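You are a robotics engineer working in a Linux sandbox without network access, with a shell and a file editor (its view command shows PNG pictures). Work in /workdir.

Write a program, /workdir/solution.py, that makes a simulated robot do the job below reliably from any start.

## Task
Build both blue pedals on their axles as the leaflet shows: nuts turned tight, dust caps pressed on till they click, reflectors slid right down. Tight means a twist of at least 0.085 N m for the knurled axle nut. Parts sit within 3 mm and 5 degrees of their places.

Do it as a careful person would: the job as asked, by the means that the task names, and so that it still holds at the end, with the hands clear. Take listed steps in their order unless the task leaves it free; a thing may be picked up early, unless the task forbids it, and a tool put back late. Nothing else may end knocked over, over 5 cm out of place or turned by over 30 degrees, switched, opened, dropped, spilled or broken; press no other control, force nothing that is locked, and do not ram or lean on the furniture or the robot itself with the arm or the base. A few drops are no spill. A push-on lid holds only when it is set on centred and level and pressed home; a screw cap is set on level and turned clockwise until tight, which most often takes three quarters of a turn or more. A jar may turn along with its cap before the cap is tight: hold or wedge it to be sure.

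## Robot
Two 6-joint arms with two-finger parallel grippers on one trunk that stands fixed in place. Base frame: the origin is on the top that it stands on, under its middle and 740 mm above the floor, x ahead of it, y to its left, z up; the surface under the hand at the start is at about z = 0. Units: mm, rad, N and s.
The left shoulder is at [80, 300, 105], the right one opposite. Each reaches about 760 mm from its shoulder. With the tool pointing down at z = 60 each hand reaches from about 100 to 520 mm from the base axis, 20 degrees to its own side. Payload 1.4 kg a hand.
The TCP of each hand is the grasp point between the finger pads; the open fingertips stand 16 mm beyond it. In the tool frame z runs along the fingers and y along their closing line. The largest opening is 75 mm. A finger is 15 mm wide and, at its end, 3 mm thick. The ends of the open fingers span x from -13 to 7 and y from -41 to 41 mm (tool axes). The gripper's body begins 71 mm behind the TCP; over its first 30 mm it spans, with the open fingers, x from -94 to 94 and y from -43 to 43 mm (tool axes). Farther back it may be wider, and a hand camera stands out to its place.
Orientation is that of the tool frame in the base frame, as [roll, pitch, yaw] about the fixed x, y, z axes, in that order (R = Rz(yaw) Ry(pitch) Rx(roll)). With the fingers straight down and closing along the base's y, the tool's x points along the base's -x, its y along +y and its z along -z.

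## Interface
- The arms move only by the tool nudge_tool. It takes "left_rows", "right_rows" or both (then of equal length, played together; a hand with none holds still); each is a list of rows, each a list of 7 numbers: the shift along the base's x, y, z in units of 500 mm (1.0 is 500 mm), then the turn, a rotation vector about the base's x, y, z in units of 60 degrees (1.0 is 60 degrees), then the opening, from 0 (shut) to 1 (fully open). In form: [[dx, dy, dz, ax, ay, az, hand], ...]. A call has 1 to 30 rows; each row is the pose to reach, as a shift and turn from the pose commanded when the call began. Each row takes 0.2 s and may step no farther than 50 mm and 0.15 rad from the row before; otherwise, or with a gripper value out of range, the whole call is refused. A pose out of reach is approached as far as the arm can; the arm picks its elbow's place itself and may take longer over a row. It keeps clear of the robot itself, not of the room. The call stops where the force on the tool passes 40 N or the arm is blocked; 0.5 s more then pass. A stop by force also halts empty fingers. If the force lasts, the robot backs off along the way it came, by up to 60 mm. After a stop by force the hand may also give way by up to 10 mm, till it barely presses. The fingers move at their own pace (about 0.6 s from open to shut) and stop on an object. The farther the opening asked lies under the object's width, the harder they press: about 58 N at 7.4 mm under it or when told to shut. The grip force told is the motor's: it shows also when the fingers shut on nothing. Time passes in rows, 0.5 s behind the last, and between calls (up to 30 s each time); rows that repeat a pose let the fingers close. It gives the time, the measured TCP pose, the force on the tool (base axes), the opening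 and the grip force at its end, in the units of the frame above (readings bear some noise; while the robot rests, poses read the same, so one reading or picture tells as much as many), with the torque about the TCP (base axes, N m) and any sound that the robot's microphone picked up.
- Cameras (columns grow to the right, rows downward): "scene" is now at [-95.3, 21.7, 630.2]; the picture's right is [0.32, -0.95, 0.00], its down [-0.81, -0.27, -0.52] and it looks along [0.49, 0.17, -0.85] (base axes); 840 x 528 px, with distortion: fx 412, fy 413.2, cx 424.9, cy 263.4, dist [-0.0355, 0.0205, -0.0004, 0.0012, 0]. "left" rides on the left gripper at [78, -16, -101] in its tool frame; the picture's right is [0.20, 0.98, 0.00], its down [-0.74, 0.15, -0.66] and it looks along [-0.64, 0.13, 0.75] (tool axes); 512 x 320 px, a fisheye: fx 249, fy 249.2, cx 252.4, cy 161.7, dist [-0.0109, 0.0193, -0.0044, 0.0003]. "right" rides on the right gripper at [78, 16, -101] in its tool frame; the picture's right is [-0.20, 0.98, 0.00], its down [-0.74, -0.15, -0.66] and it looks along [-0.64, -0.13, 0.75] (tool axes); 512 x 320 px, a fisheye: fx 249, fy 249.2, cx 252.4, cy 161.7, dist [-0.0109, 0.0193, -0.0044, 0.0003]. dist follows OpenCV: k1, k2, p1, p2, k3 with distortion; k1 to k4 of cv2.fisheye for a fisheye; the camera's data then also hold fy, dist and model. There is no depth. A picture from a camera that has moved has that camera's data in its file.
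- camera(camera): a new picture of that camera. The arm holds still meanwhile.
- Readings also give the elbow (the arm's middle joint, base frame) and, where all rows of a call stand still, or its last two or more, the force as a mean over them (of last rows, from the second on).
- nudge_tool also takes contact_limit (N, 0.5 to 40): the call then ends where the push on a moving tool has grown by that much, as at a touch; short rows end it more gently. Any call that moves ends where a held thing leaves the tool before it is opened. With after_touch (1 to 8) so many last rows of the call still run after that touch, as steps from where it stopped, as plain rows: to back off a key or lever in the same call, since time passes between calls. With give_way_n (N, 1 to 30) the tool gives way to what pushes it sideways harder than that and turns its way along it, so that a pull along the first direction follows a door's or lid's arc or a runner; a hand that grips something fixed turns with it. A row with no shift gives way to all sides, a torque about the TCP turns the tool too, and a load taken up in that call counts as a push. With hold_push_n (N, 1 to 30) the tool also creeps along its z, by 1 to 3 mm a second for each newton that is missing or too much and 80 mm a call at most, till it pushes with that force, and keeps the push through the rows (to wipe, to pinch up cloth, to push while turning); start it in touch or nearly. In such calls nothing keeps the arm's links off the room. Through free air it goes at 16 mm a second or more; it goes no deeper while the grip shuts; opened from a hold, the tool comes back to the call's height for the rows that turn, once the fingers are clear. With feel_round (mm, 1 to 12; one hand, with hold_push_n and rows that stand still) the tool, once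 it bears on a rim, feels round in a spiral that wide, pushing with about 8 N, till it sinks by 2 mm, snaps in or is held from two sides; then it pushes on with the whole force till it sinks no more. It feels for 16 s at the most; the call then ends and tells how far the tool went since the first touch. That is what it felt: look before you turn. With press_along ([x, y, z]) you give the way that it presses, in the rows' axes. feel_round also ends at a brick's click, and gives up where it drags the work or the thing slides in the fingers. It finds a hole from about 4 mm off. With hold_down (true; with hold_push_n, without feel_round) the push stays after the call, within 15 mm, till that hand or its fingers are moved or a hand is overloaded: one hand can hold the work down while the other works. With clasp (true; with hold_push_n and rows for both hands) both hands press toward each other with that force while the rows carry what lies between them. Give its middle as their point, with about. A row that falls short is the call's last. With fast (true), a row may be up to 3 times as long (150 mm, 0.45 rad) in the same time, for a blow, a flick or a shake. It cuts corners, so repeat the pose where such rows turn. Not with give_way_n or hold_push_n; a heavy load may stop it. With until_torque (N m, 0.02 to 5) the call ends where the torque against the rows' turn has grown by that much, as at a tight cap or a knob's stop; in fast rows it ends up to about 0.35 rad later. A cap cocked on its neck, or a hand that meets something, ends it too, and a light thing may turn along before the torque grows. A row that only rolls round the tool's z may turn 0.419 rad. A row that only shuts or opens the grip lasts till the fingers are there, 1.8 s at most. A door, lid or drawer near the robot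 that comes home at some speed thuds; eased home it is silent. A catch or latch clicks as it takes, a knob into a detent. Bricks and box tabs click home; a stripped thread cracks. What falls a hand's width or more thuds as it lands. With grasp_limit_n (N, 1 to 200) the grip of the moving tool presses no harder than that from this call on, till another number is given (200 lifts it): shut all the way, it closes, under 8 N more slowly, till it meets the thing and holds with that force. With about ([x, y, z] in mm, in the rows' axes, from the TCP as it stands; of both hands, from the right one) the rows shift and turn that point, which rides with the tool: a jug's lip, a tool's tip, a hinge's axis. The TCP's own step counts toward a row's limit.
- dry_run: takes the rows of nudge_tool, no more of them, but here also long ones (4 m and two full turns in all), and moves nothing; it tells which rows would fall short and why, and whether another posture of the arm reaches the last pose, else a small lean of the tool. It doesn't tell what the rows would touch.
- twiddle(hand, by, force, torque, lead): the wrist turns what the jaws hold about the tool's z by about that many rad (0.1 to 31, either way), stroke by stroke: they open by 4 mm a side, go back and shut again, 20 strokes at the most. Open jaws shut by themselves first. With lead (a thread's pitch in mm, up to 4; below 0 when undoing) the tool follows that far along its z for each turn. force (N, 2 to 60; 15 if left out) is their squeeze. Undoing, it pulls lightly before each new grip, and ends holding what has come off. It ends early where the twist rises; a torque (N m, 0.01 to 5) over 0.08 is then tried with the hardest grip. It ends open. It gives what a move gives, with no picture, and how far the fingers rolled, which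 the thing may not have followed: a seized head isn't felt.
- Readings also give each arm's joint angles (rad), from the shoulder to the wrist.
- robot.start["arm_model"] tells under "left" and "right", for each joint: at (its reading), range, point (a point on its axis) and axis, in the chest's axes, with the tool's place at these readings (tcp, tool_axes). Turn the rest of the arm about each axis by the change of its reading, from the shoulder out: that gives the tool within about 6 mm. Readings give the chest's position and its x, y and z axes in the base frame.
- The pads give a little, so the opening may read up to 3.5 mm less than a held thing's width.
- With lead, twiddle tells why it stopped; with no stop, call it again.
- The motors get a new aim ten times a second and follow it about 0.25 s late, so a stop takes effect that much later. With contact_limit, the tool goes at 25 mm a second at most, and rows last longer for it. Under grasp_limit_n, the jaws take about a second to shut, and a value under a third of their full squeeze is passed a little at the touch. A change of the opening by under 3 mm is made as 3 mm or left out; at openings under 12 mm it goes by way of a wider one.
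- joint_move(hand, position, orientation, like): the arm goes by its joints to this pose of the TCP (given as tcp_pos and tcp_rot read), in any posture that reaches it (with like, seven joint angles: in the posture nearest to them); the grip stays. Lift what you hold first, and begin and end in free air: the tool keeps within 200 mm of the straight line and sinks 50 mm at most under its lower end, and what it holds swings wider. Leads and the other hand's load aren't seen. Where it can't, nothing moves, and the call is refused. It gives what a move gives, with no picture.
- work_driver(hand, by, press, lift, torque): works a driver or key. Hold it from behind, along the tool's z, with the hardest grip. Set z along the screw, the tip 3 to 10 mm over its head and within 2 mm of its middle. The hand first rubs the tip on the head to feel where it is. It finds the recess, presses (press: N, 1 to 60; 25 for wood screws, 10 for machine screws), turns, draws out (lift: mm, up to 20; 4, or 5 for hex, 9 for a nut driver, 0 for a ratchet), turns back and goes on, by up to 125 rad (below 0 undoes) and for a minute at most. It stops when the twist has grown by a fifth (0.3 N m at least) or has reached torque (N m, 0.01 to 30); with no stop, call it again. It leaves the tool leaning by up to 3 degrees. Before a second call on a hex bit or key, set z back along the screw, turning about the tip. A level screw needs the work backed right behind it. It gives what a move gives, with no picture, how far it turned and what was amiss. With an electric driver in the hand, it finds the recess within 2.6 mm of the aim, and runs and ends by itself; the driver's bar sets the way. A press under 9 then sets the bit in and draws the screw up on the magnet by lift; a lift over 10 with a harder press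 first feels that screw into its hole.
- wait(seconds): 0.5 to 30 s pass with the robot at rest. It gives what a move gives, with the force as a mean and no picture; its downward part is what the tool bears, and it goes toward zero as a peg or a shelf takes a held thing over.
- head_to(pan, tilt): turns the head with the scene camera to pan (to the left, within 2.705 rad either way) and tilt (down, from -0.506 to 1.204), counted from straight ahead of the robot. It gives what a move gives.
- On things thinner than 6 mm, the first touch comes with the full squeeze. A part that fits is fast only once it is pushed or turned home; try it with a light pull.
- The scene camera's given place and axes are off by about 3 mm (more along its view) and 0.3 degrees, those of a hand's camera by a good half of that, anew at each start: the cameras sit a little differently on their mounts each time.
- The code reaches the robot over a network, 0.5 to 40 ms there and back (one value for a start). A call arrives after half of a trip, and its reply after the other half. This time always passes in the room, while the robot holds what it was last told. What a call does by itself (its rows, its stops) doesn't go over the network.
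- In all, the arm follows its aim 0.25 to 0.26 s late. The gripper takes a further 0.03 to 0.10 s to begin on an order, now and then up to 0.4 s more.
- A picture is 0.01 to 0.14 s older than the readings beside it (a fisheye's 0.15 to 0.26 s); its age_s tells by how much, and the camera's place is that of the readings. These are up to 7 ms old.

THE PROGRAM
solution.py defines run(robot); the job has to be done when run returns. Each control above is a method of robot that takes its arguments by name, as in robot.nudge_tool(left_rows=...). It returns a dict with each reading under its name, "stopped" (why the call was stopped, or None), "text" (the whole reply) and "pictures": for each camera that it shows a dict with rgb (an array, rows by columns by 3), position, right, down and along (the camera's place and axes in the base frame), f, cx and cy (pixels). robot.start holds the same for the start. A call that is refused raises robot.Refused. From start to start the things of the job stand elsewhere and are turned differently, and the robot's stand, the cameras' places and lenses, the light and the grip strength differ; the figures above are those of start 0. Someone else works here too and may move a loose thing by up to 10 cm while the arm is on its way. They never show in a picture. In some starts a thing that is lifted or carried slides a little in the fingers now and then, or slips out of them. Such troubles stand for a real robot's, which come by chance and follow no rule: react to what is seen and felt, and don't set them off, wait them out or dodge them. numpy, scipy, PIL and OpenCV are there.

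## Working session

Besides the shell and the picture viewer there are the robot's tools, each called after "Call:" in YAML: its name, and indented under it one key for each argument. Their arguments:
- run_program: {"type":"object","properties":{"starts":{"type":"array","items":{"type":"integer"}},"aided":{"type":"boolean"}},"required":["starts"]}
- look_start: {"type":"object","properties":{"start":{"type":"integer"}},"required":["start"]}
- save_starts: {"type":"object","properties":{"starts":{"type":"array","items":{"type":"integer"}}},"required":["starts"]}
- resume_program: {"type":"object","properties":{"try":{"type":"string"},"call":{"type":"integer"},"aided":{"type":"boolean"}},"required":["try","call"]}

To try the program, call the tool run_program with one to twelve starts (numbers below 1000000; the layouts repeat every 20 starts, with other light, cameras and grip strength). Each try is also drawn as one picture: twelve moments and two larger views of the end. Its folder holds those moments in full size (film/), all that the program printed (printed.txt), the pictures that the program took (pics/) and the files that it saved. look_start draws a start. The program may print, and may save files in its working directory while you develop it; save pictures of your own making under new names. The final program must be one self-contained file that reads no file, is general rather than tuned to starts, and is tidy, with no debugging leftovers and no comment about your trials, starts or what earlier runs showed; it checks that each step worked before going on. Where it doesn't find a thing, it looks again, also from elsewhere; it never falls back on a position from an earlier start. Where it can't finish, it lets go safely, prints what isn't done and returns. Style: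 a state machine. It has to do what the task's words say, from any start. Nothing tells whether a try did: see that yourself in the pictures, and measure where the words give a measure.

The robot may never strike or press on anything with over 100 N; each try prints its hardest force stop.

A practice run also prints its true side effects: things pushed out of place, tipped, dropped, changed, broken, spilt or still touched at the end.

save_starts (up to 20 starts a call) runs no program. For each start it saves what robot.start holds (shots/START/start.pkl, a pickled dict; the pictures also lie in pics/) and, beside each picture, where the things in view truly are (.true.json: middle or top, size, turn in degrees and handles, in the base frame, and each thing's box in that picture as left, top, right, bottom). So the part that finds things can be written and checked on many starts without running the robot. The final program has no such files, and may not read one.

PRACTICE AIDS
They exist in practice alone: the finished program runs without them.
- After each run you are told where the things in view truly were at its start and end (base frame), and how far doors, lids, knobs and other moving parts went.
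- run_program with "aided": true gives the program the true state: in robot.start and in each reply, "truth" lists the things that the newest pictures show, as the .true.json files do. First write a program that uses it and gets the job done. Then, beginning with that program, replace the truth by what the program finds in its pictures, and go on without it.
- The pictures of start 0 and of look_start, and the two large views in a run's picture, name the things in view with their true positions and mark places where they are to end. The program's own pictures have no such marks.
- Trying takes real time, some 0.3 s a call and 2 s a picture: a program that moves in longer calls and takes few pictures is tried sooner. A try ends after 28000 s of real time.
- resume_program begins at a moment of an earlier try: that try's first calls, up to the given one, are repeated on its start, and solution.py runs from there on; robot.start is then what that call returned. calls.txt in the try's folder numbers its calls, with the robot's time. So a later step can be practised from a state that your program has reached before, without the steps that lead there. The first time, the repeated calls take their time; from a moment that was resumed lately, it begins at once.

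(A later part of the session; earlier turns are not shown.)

```bash
cd /workdir && ls -la . src dev && wc -l src/*.py && cat dev/build.sh && cat dev/rec.py
```

```text
.:
total 136
drwxr-xr-x 11 agent agent  4096 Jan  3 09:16 .
drwxr-xr-x 22 root  root   4096 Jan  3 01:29 ..
drwxr-xr-x  2 agent agent  4096 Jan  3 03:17 data
drwxr-xr-x  2 agent agent  4096 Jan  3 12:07 dev
drwxr-xr-x  2 agent agent  4096 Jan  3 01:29 pics
drwxr-xr-x 61 agent agent  4096 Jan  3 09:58 runs
drwxr-xr-x 22 agent agent  4096 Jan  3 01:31 shots
drwxr-xr-x  2 agent agent  4096 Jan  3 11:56 snaps
-rw-r--r--  1 agent agent 92661 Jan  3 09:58 solution.py
drwxr-xr-x  2 agent agent  4096 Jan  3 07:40 src
drwxr-xr-x  3 agent agent  4096 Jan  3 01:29 start0
drwxr-xr-x  2 agent agent  4096 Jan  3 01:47 v

dev:
total 312
drwxr-xr-x  2 agent agent  4096 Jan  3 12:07 .
drwxr-xr-x 11 agent agent  4096 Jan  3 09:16 ..
-rw-r--r--  1 agent agent  2168 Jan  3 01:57 an1.py
-rw-r--r--  1 agent agent  3285 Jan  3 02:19 an2.py
-rw-r--r--  1 agent agent  2456 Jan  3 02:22 an3.py
-rw-r--r--  1 agent agent  1189 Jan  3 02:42 an4.py
-rw-r--r--  1 agent agent   984 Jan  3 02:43 an5.py
-rw-r--r--  1 agent agent   830 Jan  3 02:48 an6.py
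-rw-r--r--  1 agent agent   799 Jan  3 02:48 an7.py
-rw-r--r--  1 agent agent  2744 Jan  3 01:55 ba.py
-rwxr-xr-x  1 agent agent   137 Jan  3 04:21 build.sh
-rw-r--r--  1 agent agent   681 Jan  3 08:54 crops.py
-rw-r--r--  1 agent agent  1760 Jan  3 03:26 dims.json
-rw-r--r--  1 agent agent  1925 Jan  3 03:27 dims_new.json
-rw-r--r--  1 agent agent   577 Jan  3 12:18 dry.py
-rwxr-xr-x  1 agent agent   370 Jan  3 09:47 dryall.sh
-rw-r--r--  1 agent agent  1206 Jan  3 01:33 e1.py
-rw-r--r--  1 agent agent  1340 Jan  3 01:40 e2.py
-rw-r--r--  1 agent agent  1070 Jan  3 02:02 e3.py
-rw-r--r--  1 agent agent  1152 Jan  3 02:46 e4.py
-rw-r--r--  1 agent agent   838 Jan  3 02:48 e5.py
-rw-r--r--  1 agent agent  1002 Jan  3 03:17 e6.py
-rw-r--r--  1 agent agent   168 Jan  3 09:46 ed.py
-rw-r--r--  1 agent agent  1975 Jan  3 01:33 exlib.py
-rw-r--r--  1 agent agent  1274 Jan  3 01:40 exlib2.py
-rw-r--r--  1 agent agent   594 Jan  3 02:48 fake.py
-rw-r--r--  1 agent agent  4009 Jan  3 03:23 fitdims.py
-rw-r--r--  1 agent agent  3120 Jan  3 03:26 fitfing.py
-rw-r--r--  1 agent agent 15149 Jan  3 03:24 fitted.pkl
-rw-r--r--  1 agent agent   808 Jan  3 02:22 gauge.py
-rw-r--r--  1 agent agent  1732 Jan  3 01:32 geo.py
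-rw-r--r--  1 agent agent   610 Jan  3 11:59 j1.py
-rw-r--r--  1 agent agent  1067 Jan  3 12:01 j2.py
-rw-r--r--  1 agent agent  1105 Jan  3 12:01 j3.py
-rw-r--r--  1 agent agent  1029 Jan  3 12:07 j4.py
-rw-r--r--  1 agent agent  2817 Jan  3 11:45 jdump.py
-rw-r--r--  1 agent agent  1798 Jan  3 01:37 kin.py
-rw-r--r--  1 agent agent   808 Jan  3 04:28 lags.py
-rw-r--r--  1 agent agent  2345 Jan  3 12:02 lib.py
-rwxr-xr-x  1 agent agent   321 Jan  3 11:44 nn.sh
-rw-r--r--  1 agent agent  1745 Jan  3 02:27 ortho.py
-rw-r--r--  1 agent agent   358 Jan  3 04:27 ov.py
-rw-r--r--  1 agent agent  1408 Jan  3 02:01 plot.py
-rw-r--r--  1 agent agent  2403 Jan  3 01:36 pnpbox.py
-rw-r--r--  1 agent agent  4597 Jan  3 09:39 rec.py
-rw-r--r--  1 agent agent  1151 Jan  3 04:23 replay.py
-rw-r--r--  1 agent agent  3799 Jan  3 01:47 sfm.py
-rw-r--r--  1 agent agent  3476 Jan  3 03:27 shapes0.py
-rw-r--r--  1 agent agent   861 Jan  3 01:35 sheet.py
-rw-r--r--  1 agent agent  2378 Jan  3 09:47 sim.py
-rw-r--r--  1 agent agent  2128 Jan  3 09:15 snap.py
-rw-r--r--  1 agent agent   971 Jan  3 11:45 st.py
-rw-r--r--  1 agent agent  1300 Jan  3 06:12 stiff.py
-rw-r--r--  1 agent agent   722 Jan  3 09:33 t2.py
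-rw-r--r--  1 agent agent  1080 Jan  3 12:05 t_all.py
-rw-r--r--  1 agent agent  1534 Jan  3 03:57 t_cal.py
-rw-r--r--  1 agent agent  1333 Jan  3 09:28 t_dims.py
-rw-r--r--  1 agent agent  1090 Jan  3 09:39 t_find.py
-rw-r--r--  1 agent agent   817 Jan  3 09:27 t_held.py
-rw-r--r--  1 agent agent  1774 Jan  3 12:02 t_nut.py
-rw-r--r--  1 agent agent  1546 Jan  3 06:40 t_plan.py
-rw-r--r--  1 agent agent  1351 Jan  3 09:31 t_rep.py
-rw-r--r--  1 agent agent  1676 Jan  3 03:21 tri.py
-rw-r--r--  1 agent agent  1586 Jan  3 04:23 x1.py
-rw-r--r--  1 agent agent   833 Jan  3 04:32 x2.py
-rw-r--r--  1 agent agent  2292 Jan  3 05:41 x3.py
-rw-r--r--  1 agent agent  3248 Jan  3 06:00 x4.py
-rw-r--r--  1 agent agent  4923 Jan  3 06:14 x5.py
-rw-r--r--  1 agent agent  5054 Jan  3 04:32 xa.py
-rw-r--r--  1 agent agent  1526 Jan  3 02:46 xl.py
-rw-r--r--  1 agent agent  4809 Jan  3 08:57 y1.py

src:
total 112
drwxr-xr-x  2 agent agent  4096 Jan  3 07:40 .
drwxr-xr-x 11 agent agent  4096 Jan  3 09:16 ..
-rw-r--r--  1 agent agent  7539 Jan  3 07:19 a_base.py
-rw-r--r--  1 agent agent  8907 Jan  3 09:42 b_picture.py
-rw-r--r--  1 agent agent  3986 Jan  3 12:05 c_shapes.py
-rw-r--r--  1 agent agent 19882 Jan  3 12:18 d_world.py
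-rw-r--r--  1 agent agent  6126 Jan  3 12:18 e_find.py
-rw-r--r--  1 agent agent  2420 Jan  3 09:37 f_room.py
-rw-r--r--  1 agent agent 13265 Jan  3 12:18 g_hand.py
-rw-r--r--  1 agent agent  9116 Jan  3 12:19 h_plan.py
-rw-r--r--  1 agent agent 19982 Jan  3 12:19 i_job.py
  191 src/a_base.py
  195 src/b_picture.py
   79 src/c_shapes.py
  361 src/d_world.py
  107 src/e_find.py
   48 src/f_room.py
  274 src/g_hand.py
  185 src/h_plan.py
  451 src/i_job.py
 1891 total
#!/bin/bash
cd /workdir; cat src/[a-z]_*.py dev/rec.py "$@" > solution.py; python3 -c "import ast;ast.parse(open('solution.py').read())"


import pickle, time
np.set_printoptions(precision=1, suppress=True, linewidth=200)
rad = np.radians; deg = np.degrees
PREFIX = None
_print = print
def print(*a, **k):
    if not Recorder.quiet: _print(*a, **k)
class Recorder:
    quiet = False; me = None
    def __init__(s, robot):
        s.r = robot; s.Refused = getattr(robot, 'Refused', ValueError); Recorder.me = s
        s.prefix = pickle.load(open('/workdir/runs/%s/log.pkl' % PREFIX[0], 'rb'))[:PREFIX[1] + 1] if PREFIX and type(robot).__name__ != 'Replay' else []
        s.start = s.prefix[0][2] if s.prefix else robot.start; s.log = [('start', {}, s.start)]; Recorder.quiet = bool(s.prefix); s.notes = []
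    def __getattr__(s, name):
        def f(**k):
            if len(s.log) < len(s.prefix):
                assert s.prefix[len(s.log)][0] == name, ('prefix diverges', len(s.log)); rep = s.prefix[len(s.log)][2]
            else: rep = getattr(s.r, name)(**k)
            s.log.append((name, k, rep)); Recorder.quiet = len(s.log) < len(s.prefix)
            if rep.get('heard') or rep.get('stopped'): note('   !!', rep.get('heard'), rep.get('stopped'))
            return rep
        return f
def note(*a):
    r = Recorder.me; line = '#%d ' % (len(r.log) - 1) + ' '.join(str(v) for v in a); r.notes.append(line)
    if type(r.r).__name__ in ('Replay', 'Dry'): print(line)
NAMES = {'large red bearing': 'red', 'small green bearing': 'green', 'pedal body': 'body', 'pedal reflector': 'reflector', 'knurled axle nut': 'nut', 'pedal dust cap': 'cap'}
def true_of(w, t):
    T = [u for u in Recorder.me.log[-1][2].get('truth', []) if NAMES.get(u['name']) == t.kind]
    if not T or t not in w.things: return ''
    p = w.pose(t); c = carry(p, (0, 0, {'red': 4, 'green': 3.5, 'body': 39, 'nut': 5.5, 'cap': 10.5, 'reflector': 32}[t.kind]))
    u = min(T, key=lambda u: np.linalg.norm(u['centre'] - c))
    return 'true-est %s z %s tilt %s est %.1f' % (u['centre'] - c, u.get('foot_top_z'), u.get('tilt'), deg(np.arccos(min(1, p[2, 2]))))
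def _wrap_state(name):
    f = getattr(Job, name)
    def g(s):
        m = s.move
        note('==', name, '' if m is None or name not in ('approach', 'tighten') else '%s %s cost %.1f lean %.0f %.0f %.0f from %s' % (m.thing.kind, m.hand.side, m.cost, deg(m.lean), deg(m.first), deg(m.last), s.world.pose(m.thing)[:3, 3]))
        try: return f(s)
        except Exception as e: note('   XX', repr(e)); raise
    g.__name__ = name; setattr(Job, name, g)
for _n in 'unfold survey search calibrate approach grasp bring align insert press_home release check tamp set_down tighten recover finish'.split(): _wrap_state(_n)
_seek = World.seek; _fit = World.fit; FITS = []
def fit(w, *a):
    r = _fit(w, *a); FITS.extend(r[2][:1]); return r
World.fit = fit
_take = Hand.take
def take(h, t):
    b = h.world.pose(t); _take(h, t); note('   take', t.kind, '%.2f' % FITS[-1], 'at', h.world.pose(t)[:3, 3], 'moved', difference(h.world.pose(t), b)[:3], 'w', h.arm.width, h.arm.grip, true_of(h.world, t))
Hand.take = take
_learn = Hand.learn
def learn(h, goal, ways):
    if np.abs(goal - h.q).max() > 0.02: note('   short', (goal - h.q) * 1000, ways)
    _learn(h, goal, ways)
Hand.learn = learn
def seek(w, pic, t, *a, **k):
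    b = w.pose(t); FITS.clear(); m = _seek(w, pic, t, *a, **k); d = difference(w.pose(t), b)
    note('   seek', t.kind, 'seen' if m else 'UNSEEN', '/'.join('%.2f' % v for v in FITS), 'at', w.pose(t)[:3, 3], 'moved', d[:3], deg(d[3:]), true_of(w, t))
    if type(Recorder.me.r).__name__ == 'Replay': Recorder.me.r.seen(w, pic, t.kind)
    return m
World.seek = seek
_glide = Hand.glide
def glide(h, goal, *a):
    r = _glide(h, goal, *a); note('   glide to z %.1f miss' % goal[2, 3], -difference(goal, h.pose)[:3], 'F', r[h.side + '_force'], 'w', h.arm.width); return r
Hand.glide = glide
_press = Hand.press
def press(h, goal, force):
    r = _press(h, goal, force); note('   press', force, h.world.pose(h.held)[:3, 3], 'F', r[h.side + '_force']); return r
Hand.press = press
_open = Hand.open
def hopen(h, width):
    r = Recorder.me.log[-1][2]; note('   open', r.get(h.side + '_ft_torque'), 'grip', h.arm.grip, h.arm.width); return _open(h, width)
Hand.open = hopen
_run = run
def run(robot):
    r = Recorder(robot); t0 = time.time(); c0 = time.process_time()
    try: main(r) if 'main' in globals() else _run(r)
    finally:
        if type(robot).__name__ not in ('Replay', 'Dry'):
            pickle.dump(r.log, open('log.pkl', 'wb')); open('notes.txt', 'w').write('\n'.join(r.notes) + '\n'); print('real %.0f s, cpu %.0f s' % (time.time() - t0, time.process_time() - c0))
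```

```bash
cd /workdir && cat src/i_job.py
```

```text
# ---------------------------------------------------------------- the job

# In the leaflet's order; kind: heights of its foot where it meets its seat, is let go, and belongs
STEPS = {"red": (AXLE_TOP, 62, COLLAR), "body": (AXLE_TOP, 37, 37), "green": (AXLE_TOP, 114, 112.7),
         "nut": (AXLE_TOP, 125.8, 120), "cap": (131, 116.5, 115), "reflector": (101, 74, 49)}
STOCK = {"body": 2, "jig": 1, "rack": 1, "cap": 2, "nut": 2, "red": 2, "green": 2, "reflector": 4}
OUTLOOKS = ((-25, 290, 210, 15, -25), (-45, 340, 200, 15, 35), (-55, 300, 205, 12, -40))
FURTHER_OUTLOOKS = ((10, 280, 200, 15, 0), (0, 400, 190, 25, 0), (-35, 420, 190, 25, 0))
AIMS = (0.0, 0.0, 1.6, -1.6)
PITCH = 1.0
SHORT_STROKE = np.radians(50)
TIGHT = 0.085
PATIENCE = 24


class Job:
    """The state machine: each state is a method that returns the next one."""

    def __init__(self, robot):
        self.robot, self.world = robot, World(robot.start)
        self.hands = [Hand(robot, self.world, side) for side in SIDES]
        self.hand, self.move = self.hands[0], None
        self.steps, self.seats = list(STEPS), {}
        self.calibrated = False
        self.tries = self.setbacks = 0

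    def run(self):
        state = self.unfold
        while state and self.setbacks < PATIENCE + 8:
            try:
                state = state()
            except (Trouble, self.robot.Refused, np.linalg.LinAlgError) as trouble:
                print("%s: %s" % (state.__name__, trouble))
                self.setbacks += 1
                state = self.recover
        print("Not done: " + ", ".join(self.steps) if self.steps else "Both pedals are built.")

    # ---- helpers

    def loose(self, kind):
        seated = [seat.part for seat in self.seats.get(kind, [])]
        return [thing for thing in self.world.known(kind) if thing not in seated]

    def missing(self):
        """The kinds that the present step lacks."""
        return [kind for kind in list(BOARDS) + self.steps[:1] if len(self.world.known(kind)) < STOCK[kind]]

    def seats_for(self, kind):
        if kind not in self.seats:
            carriers, spacing = self.world.known("jig"), AXLE_SPACING
            if kind == "reflector":
                carriers, spacing = [seat.part for seat in self.seats["body"]], SLOT_SPACING
            self.seats[kind] = [Seat(self.world, kind, carrier, upright(x, 0), STEPS[kind])
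                                for carrier in carriers for x in (-spacing, spacing)]
        return self.seats[kind]

    def work_with(self, hand):
        for other in self.hands:
            if other is not hand:
                self.hand = other
                other.park()
        self.hand = hand

    def head_picture(self, pan):
        self.robot.head_to(pan=pan, tilt=1.0)
        self.robot.wait(seconds=0.5)
        return self.world.picture("scene", self.robot.camera(camera="scene")["pictures"]["scene"])

    def take_stock(self, picture):
        """Find what is not yet known; the rack is taken as full until a hand sees otherwise."""
        world = self.world
        for kind, count in STOCK.items():
            while len(world.known(kind)) < count and find(world, picture, thing := Thing(kind)):
                for part, places in RACK_PLACES.items() if kind == "rack" else ():
                    for x, z in places:
                        world.put(Thing(part), upright(x, 0, z), [0.4, 0.4, 0.02, 1e-3, 1e-3, 0.02], thing)

    def gripping(self, rise):
        """Pose of the tool on or above the thing to be fetched."""
        move = self.move
        return shifted(footing(self.world, move.thing) @ grip_pose(move.thing.kind, move.first, move.lean), UP * rise)

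    def holding(self, height):
        """Pose of the tool that puts the held thing's foot at a height of its seat."""
        tool, seat = inverse(self.hand.own), self.move.seat
        spin = self.move.last + np.pi / 2 - np.arctan2(tool[1, 1], tool[0, 1])
        if seat.kind in OBLONG:
            spin = np.round(spin / np.pi) * np.pi
        aim = AIMS[self.tries % len(AIMS)] * (height > seat.entry - 8)
        return seat.pose(height) @ upright(*carry(upright(0, 0, 0, self.move.last), (aim, 0, 0)), spin) @ tool

    def height(self):
        return self.world.pose(self.move.thing)[2, 3]

    def strike_out(self, thing):
        self.world.drop(thing)
        for seat in self.seats.get(thing.kind, []):
            if seat.part is thing:
                seat.part = None

    def miss(self, thing, complaint):
        """Come at a thing from another side next time; strike it out when it is missed twice."""
        place = self.world.pose(thing)[:2, 3]
        self.hand.bumps.append(self.hand.pose)
        self.world.misses.append((thing.kind, place))
        if self.world.refuted(thing.kind, place):
            self.strike_out(thing)
        raise Trouble(complaint)

    def sees(self, thing, spread):
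        return self.world.seek(self.hand.look(thing), thing, spread)

    def confirm(self, thing, spread):
        """See a thing in its seat, or strike it out."""
        if not self.sees(thing, spread):
            self.strike_out(thing)
            raise Trouble("the " + thing.kind + " is not seen in its seat")

    def assume(self, thing, seat, height):
        """Take a thing to sit in a seat at a height."""
        pose = seat.pose(height)
        yaw = wrapped(yaw_of(self.world.pose(thing)) - yaw_of(pose), np.pi) * (thing.carrier in SIDES)
        base = inverse(self.world.pose(seat.carrier)) @ pose @ upright(0, 0, 0, yaw)
        self.world.put(thing, base, [0.3, 0.3, 1.0, 0.005, 0.005, 0.03], seat.carrier)

    # ---- getting to know the room

    def unfold(self):
        for self.hand in self.hands:
            self.hand.get_in_step(self.hand.outlook(0, 330, 165, 12))
            self.hand.follow([self.hand.outlook(0, 290, 215, 18), self.hand.outlook(20, 270, 215, 18)])
        return self.survey

    def survey(self):
        """Look over the table from the head; what is not seen in its place is sought elsewhere."""
        world = self.world
        for self.hand in self.hands:
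            self.hand.park()
        picture = self.head_picture(0.0)
        world.observe(picture, world.things)
        unseen = [(thing, world.pose(thing)) for thing in world.things
                  if thing.carrier is None and world.in_sight(picture, thing)
                  and not world.seek(picture, thing, on_table(3, 0.05))]
        for thing, _ in unseen:
            world.drop(thing)
        world.clutter = clutter_heights(world, picture)
        for thing, pose in unseen:
            if not find(world, picture, thing):
                world.put(thing, pose, on_table(1, 0.01))
        self.take_stock(picture)
        world.clutter = clutter_heights(world, picture)
        return self.search if self.missing() else self.choose

    def search(self):
        """Look again for what is missing: into its seats, and from other places."""
        for kind in set(self.missing()) & set(self.seats):
            for seat in self.seats[kind] + rack_seats(self.world, kind):
                if self.missing() and seat.vacant() and (view := best_view(self.hands, seat)):
                    self.look_into(seat, *view)
        for pan in (0.5, -0.5):
            if self.missing():
                self.take_stock(self.head_picture(pan))
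        for hand, outlook in product(self.hands, OUTLOOKS + FURTHER_OUTLOOKS):
            if self.missing():
                self.work_with(hand)
                hand.travel(hand.outlook(*outlook))
                self.take_stock(hand.look())
            if self.missing() and outlook is OUTLOOKS[-1]:
                self.take_stock(self.head_picture(0.5 if hand.side == "left" else -0.5))
        if self.missing():
            self.world.misses.clear()
            self.setbacks += 4
            raise Trouble("can't find the " + self.missing()[0])
        return self.choose

    def look_into(self, seat, hand, view):
        self.work_with(hand)
        hand.travel(hand.joints(view, self.world.joints_for(hand.side, view)), 50)
        picture, thing = hand.look(), Thing(seat.kind)
        for height in np.arange(seat.home, seat.entry + 5, 6):
            self.assume(thing, seat, height)
            if self.world.seek(picture, thing, [0.7, 0.7, 2.5, 0.03, 0.03, 0.05], least=0.5) and seat.fits(thing):
                return
        self.world.drop(thing)

    def calibrate(self):
        """Learn each arm's errors from views of the known things."""
        for hand, outlook in product(self.hands, OUTLOOKS):
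            self.work_with(hand)
            hand.travel(hand.outlook(*outlook))
            hand.look()
        self.calibrated = True
        return self.choose

    # ---- one part

    def choose(self):
        """Decide what the leaflet asks for next."""
        if not self.steps or self.setbacks >= PATIENCE:
            return self.finish
        if not self.calibrated:
            return self.calibrate
        kind = self.steps[0]
        seats = self.seats_for(kind)
        for seat in seats:
            if seat.part is None and (kind != "cap" or seat.fastened):
                seat.part = next((thing for thing in self.loose(kind) if seat.holds(thing)), None)
            if seat.part and not seat.fastened:
                self.move = Transfer(0, seat.part, seat, *best_turning(self.hands, seat))
                return self.tighten
        empty = [seat for seat in seats if seat.part is None]
        if not empty:
            self.steps.pop(0)
            return self.choose
        things = self.loose(kind)
        if not things:
            return self.survey
        for thing, seat in product(things, empty):
            if seat.blocked_by(thing):
                things, empty = [thing], [seat]
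        self.move = next_transfer(self.hands, things, empty)
        if np.isinf(self.move.cost):
            self.setbacks += 1
            self.move = stopover(self.hands, self.move.thing, self.move.seat)
        return self.approach

    def approach(self):
        """Bring the open fingers just above the thing."""
        hand, thing = self.move.hand, self.move.thing
        tips, width = GRIPS[thing.kind]
        self.work_with(hand)
        hand.travel(hand.joints(self.gripping(thing.shape.height - tips + 25),
                                self.world.joints_for(hand.side, self.gripping(0))), width + FINGER_ROOM)
        if self.sees(thing, on_table(3, 0.1)):
            hand.settle(self.gripping(thing.shape.height - tips + 6), 0.7)
            if self.sees(thing, on_table(2, 0.05)):
                return self.grasp
        self.miss(thing, "the " + thing.kind + " is not where it was")

    def grasp(self):
        """Lower the fingers round the thing, shut them and lift it."""
        hand, thing = self.hand, self.move.thing
        for push in (0, 1, 4):
            hand.glide(self.gripping(-push))
            short = hand.pose[2, 3] - self.gripping(0)[2, 3]
            if short < 1.5 + push / 2:
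                break
        else:
            self.miss(thing, "the fingers met something")
        if short < -2.5:
            hand.glide(self.gripping(-1))
        hand.shut(200)
        if not hand.grips(thing):
            self.miss(thing, "the fingers have not got the " + thing.kind)
        hand.take(thing)
        hand.rise(20)
        hand.watch()
        self.tries = 0
        return self.bring

    def bring(self):
        hand, seat = self.hand, self.move.seat
        hand.travel(hand.joints(self.holding(seat.entry + 15), self.world.joints_for(hand.side, self.holding(seat.entry))))
        if seat.carrier in self.world.known("body"):
            self.world.loosen(seat.carrier, [0.1, 0.1, 0, 0, 0, 0.02])
        hand.watch()
        return self.align

    def align(self):
        """Hold the thing just over its seat, till the camera sees it in line."""
        hand, entry = self.hand, self.move.seat.entry
        for _ in range(4):
            foot = hand.own[:3, 3]
            hand.settle(self.holding(entry + 4), 0.4, foot)
            hand.watch()
            miss = self.world.pose(hand.held)[:3, 3] - (self.holding(entry + 4) @ hand.own)[:3, 3]
            if np.linalg.norm(miss[:2]) < 0.55:
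                break
        return self.insert

    def insert(self):
        """Slide the thing down in stages, pushing a little harder where it catches."""
        hand, seat = self.hand, self.move.seat
        pressed = seat.kind in ("body", "nut", "cap") and seat.carrier is not None
        low = seat.low if pressed else seat.low + hand.overhang
        first, hand.sounds = max(seat.entry - 7, low), []
        for height in np.linspace(first, low, int(np.ceil((first - low) / 22)) + 1):
            for push in (0, 6) if height == first else (0, 6, 16, 30):
                hand.glide(self.holding(height - push), 3)
                if self.height() < height + 3:
                    break
            else:
                if seat.carrier is not None:
                    raise Trouble("the " + seat.kind + " catches at a height of %.0f mm" % self.height())
        if push and not pressed:
            hand.relax()
        return self.press_home if pressed else self.release

    def press_home(self):
        """Press the thing onto its stop; a cap, till it clicks."""
        hand, seat = self.hand, self.move.seat
        for force in range(6, 43, 4) if seat.kind == "cap" else (4, 8):
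            clicked = hand.heard_click
            hand.press(self.holding(self.height()), force)
            if clicked or np.linalg.norm(seat.place_of(hand.held)[:2]) > 3 + force / 8:
                break
        hand.relax()
        if seat.kind == "cap":
            seat.fastened = hand.heard_click
            if not seat.fastened:
                raise Trouble("the cap has not clicked")
        else:
            hand.watch()
            if self.height() > seat.low + 1.3:
                raise Trouble("the " + seat.kind + " is not down")
        return self.release

    def release(self):
        hand, thing, seat = self.hand, self.move.thing, self.move.seat
        tips, width = GRIPS[thing.kind]
        rest = self.height() if self.height() > seat.low + 4 else seat.low if thing.kind == "nut" else seat.home
        rise = max(seat.entry + 13, rest + thing.shape.height + 20) - self.height() - tips
        self.assume(thing, seat, rest)
        hand.held = None
        hand.open(width + FINGER_ROOM)
        hand.rise(rise)
        self.tries = 0
        return self.check

    def check(self):
        """See where the thing has come to rest."""
        thing, seat = self.move.thing, self.move.seat
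        self.confirm(thing, [0.7, 0.7, 2.5 + (seat.low - seat.home) / 4, 0.03, 0.03, 0.05])
        if thing.kind == "reflector" and self.height() > seat.home + 1.5 and self.tries < 3:
            self.tries += 1
            return self.tamp
        return self.choose

    def tamp(self):
        """Slide a reflector right down with the shut fingertips."""
        hand, (_, thing, seat, _, lean, _, heading) = self.hand, self.move
        tips, width = GRIPS[thing.kind]

        def tool(height):
            return seat.pose(height + thing.shape.height - tips) @ grip_pose(thing.kind, heading, lean)

        hand.open(0)
        hand.settle(tool(self.height() + 5), 0.7)
        for push in (5, 14, 26, 42)[:self.tries + 1]:
            hand.glide(tool(seat.home - push), 3)
        self.assume(thing, seat, seat.home)
        hand.rise(22)
        hand.open(width + FINGER_ROOM)
        return self.check

    # ---- the nut

    def tighten(self):
        """Run the nut down stroke by stroke, till it has twice withstood more than the asked twist."""
        _, nut, seat, hand, lean, first, last = self.move
        world, width, middle = self.world, GRIPS["nut"][1] + 10, min(first, last + SHORT_STROKE)

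        def tool(heading, rise=0.0):
            return seat.pose(self.height() + rise) @ grip_pose("nut", heading, lean)

        def swing(begin, end, sink=0.0):
            shares = np.linspace(0, 1, int(abs(end - begin) / 0.09) + 2)[1:]
            return hand.through([tool(begin + (end - begin) * share, -sink * share) for share in shares])

        def stroke(begin, force=None, sink=0.0):
            """Go back to a heading and turn from there; tells the twist at the end."""
            swing(last, begin)
            if force:
                hand.shut(force)
                if not hand.grips(nut):
                    self.miss(nut, "the fingers have not got the nut")
            twist = swing(begin, last, sink)[hand.side + "_ft_torque"][2]
            if force:
                hand.open(width)
            return twist

        self.work_with(hand)
        hand.travel(hand.joints(tool(last, 22), world.joints_for(hand.side, tool(last))), width)
        self.confirm(nut, [0.3, 0.3, 2, 0, 0, 0])
        hand.settle(tool(last, 13), 0.7)
        hand.glide(tool(last))
        idle, start = np.mean([stroke(middle) for _ in range(3)]), self.height()
        turned, seen_at, firm, sink = 0.0, 0.0, 0, 0.0
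        while turned < (start - seat.home) / PITCH + 4:
            if turned > seen_at + 0.6:
                world.loosen(nut, [0, 0, 0.4, 0, 0, 0])
                self.sees(nut, [0.3, 0.3, 2, 0, 0, 0])
                seen_at, sink = turned, 6.0 * (self.height() > max(start - PITCH / 2, seat.home + 2))
            near = self.height() < seat.home + 1.2
            begin = middle if firm or self.height() < seat.home + 0.2 else first
            force = np.clip(40 + 10 * (turned - (start - seat.home) / PITCH), 40, 60) if near else 25
            firm = firm + 1 if stroke(begin, force, sink) - idle > TIGHT + 0.02 else 0
            if firm >= 2 and near:
                seat.fastened = True
                hand.rise(20)
                return self.choose
            turns = (begin - last) / (2 * np.pi)
            turned += turns
            if self.height() > seat.home + turns * PITCH and not firm:
                nut.base = shifted(nut.base, -UP * turns * PITCH)
        self.setbacks += 2
        raise Trouble("the nut does not get tight")

    # ---- when something goes wrong, and the end

    def recover(self):
        """Get the hand free; then try the seat again, or look where things are now."""
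        hand = self.hand
        if hand.held and not hand.grips(hand.held):
            self.strike_out(hand.held)
            hand.held = None
        if not hand.held:
            pinching = hand.arm.grip > 5 and hand.arm.width > 3
            hand.open(min(hand.arm.width + FINGER_ROOM, 75) if pinching else hand.arm.opening)
        elif np.linalg.norm(self.move.seat.place_of(hand.held)[:2]) < 3 and not hand.comes_loose():
            return self.release
        hand.rise(10)
        if not hand.in_step:
            hand.get_in_step(hand.leading(hand.lifted(hand.q, 10)))
        if not hand.held:
            return self.survey if self.setbacks < PATIENCE else self.finish
        self.tries += 1
        return self.bring if self.tries < len(AIMS) and self.setbacks < PATIENCE else self.set_down

    def set_down(self):
        """Take the held thing to a free spot, where it can be gripped anew."""
        move, room = self.move, Room(self.world)
        for spot in spots(self.world, move.thing, yaw_of(move.seat.pose(0))):
            costs = stances(self.hand, room, spot.kind, spot.pose(spot.entry), (15, max(spot.low - spot.entry, -60) + 4), move.lean)
            costs[(np.abs(wrapped(HEADINGS - move.last, np.pi)) > 1e-6) & (spot.kind in OBLONG)] = np.inf
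            if np.isfinite(costs.min()):
                self.move, self.tries = move._replace(seat=spot, last=HEADINGS[costs.argmin()]), 0
                break
        return self.bring

    def finish(self):
        """Take both hands clear."""
        for self.hand in self.hands:
            self.hand.park()
        return None


def run(robot):
    Job(robot).run()
```

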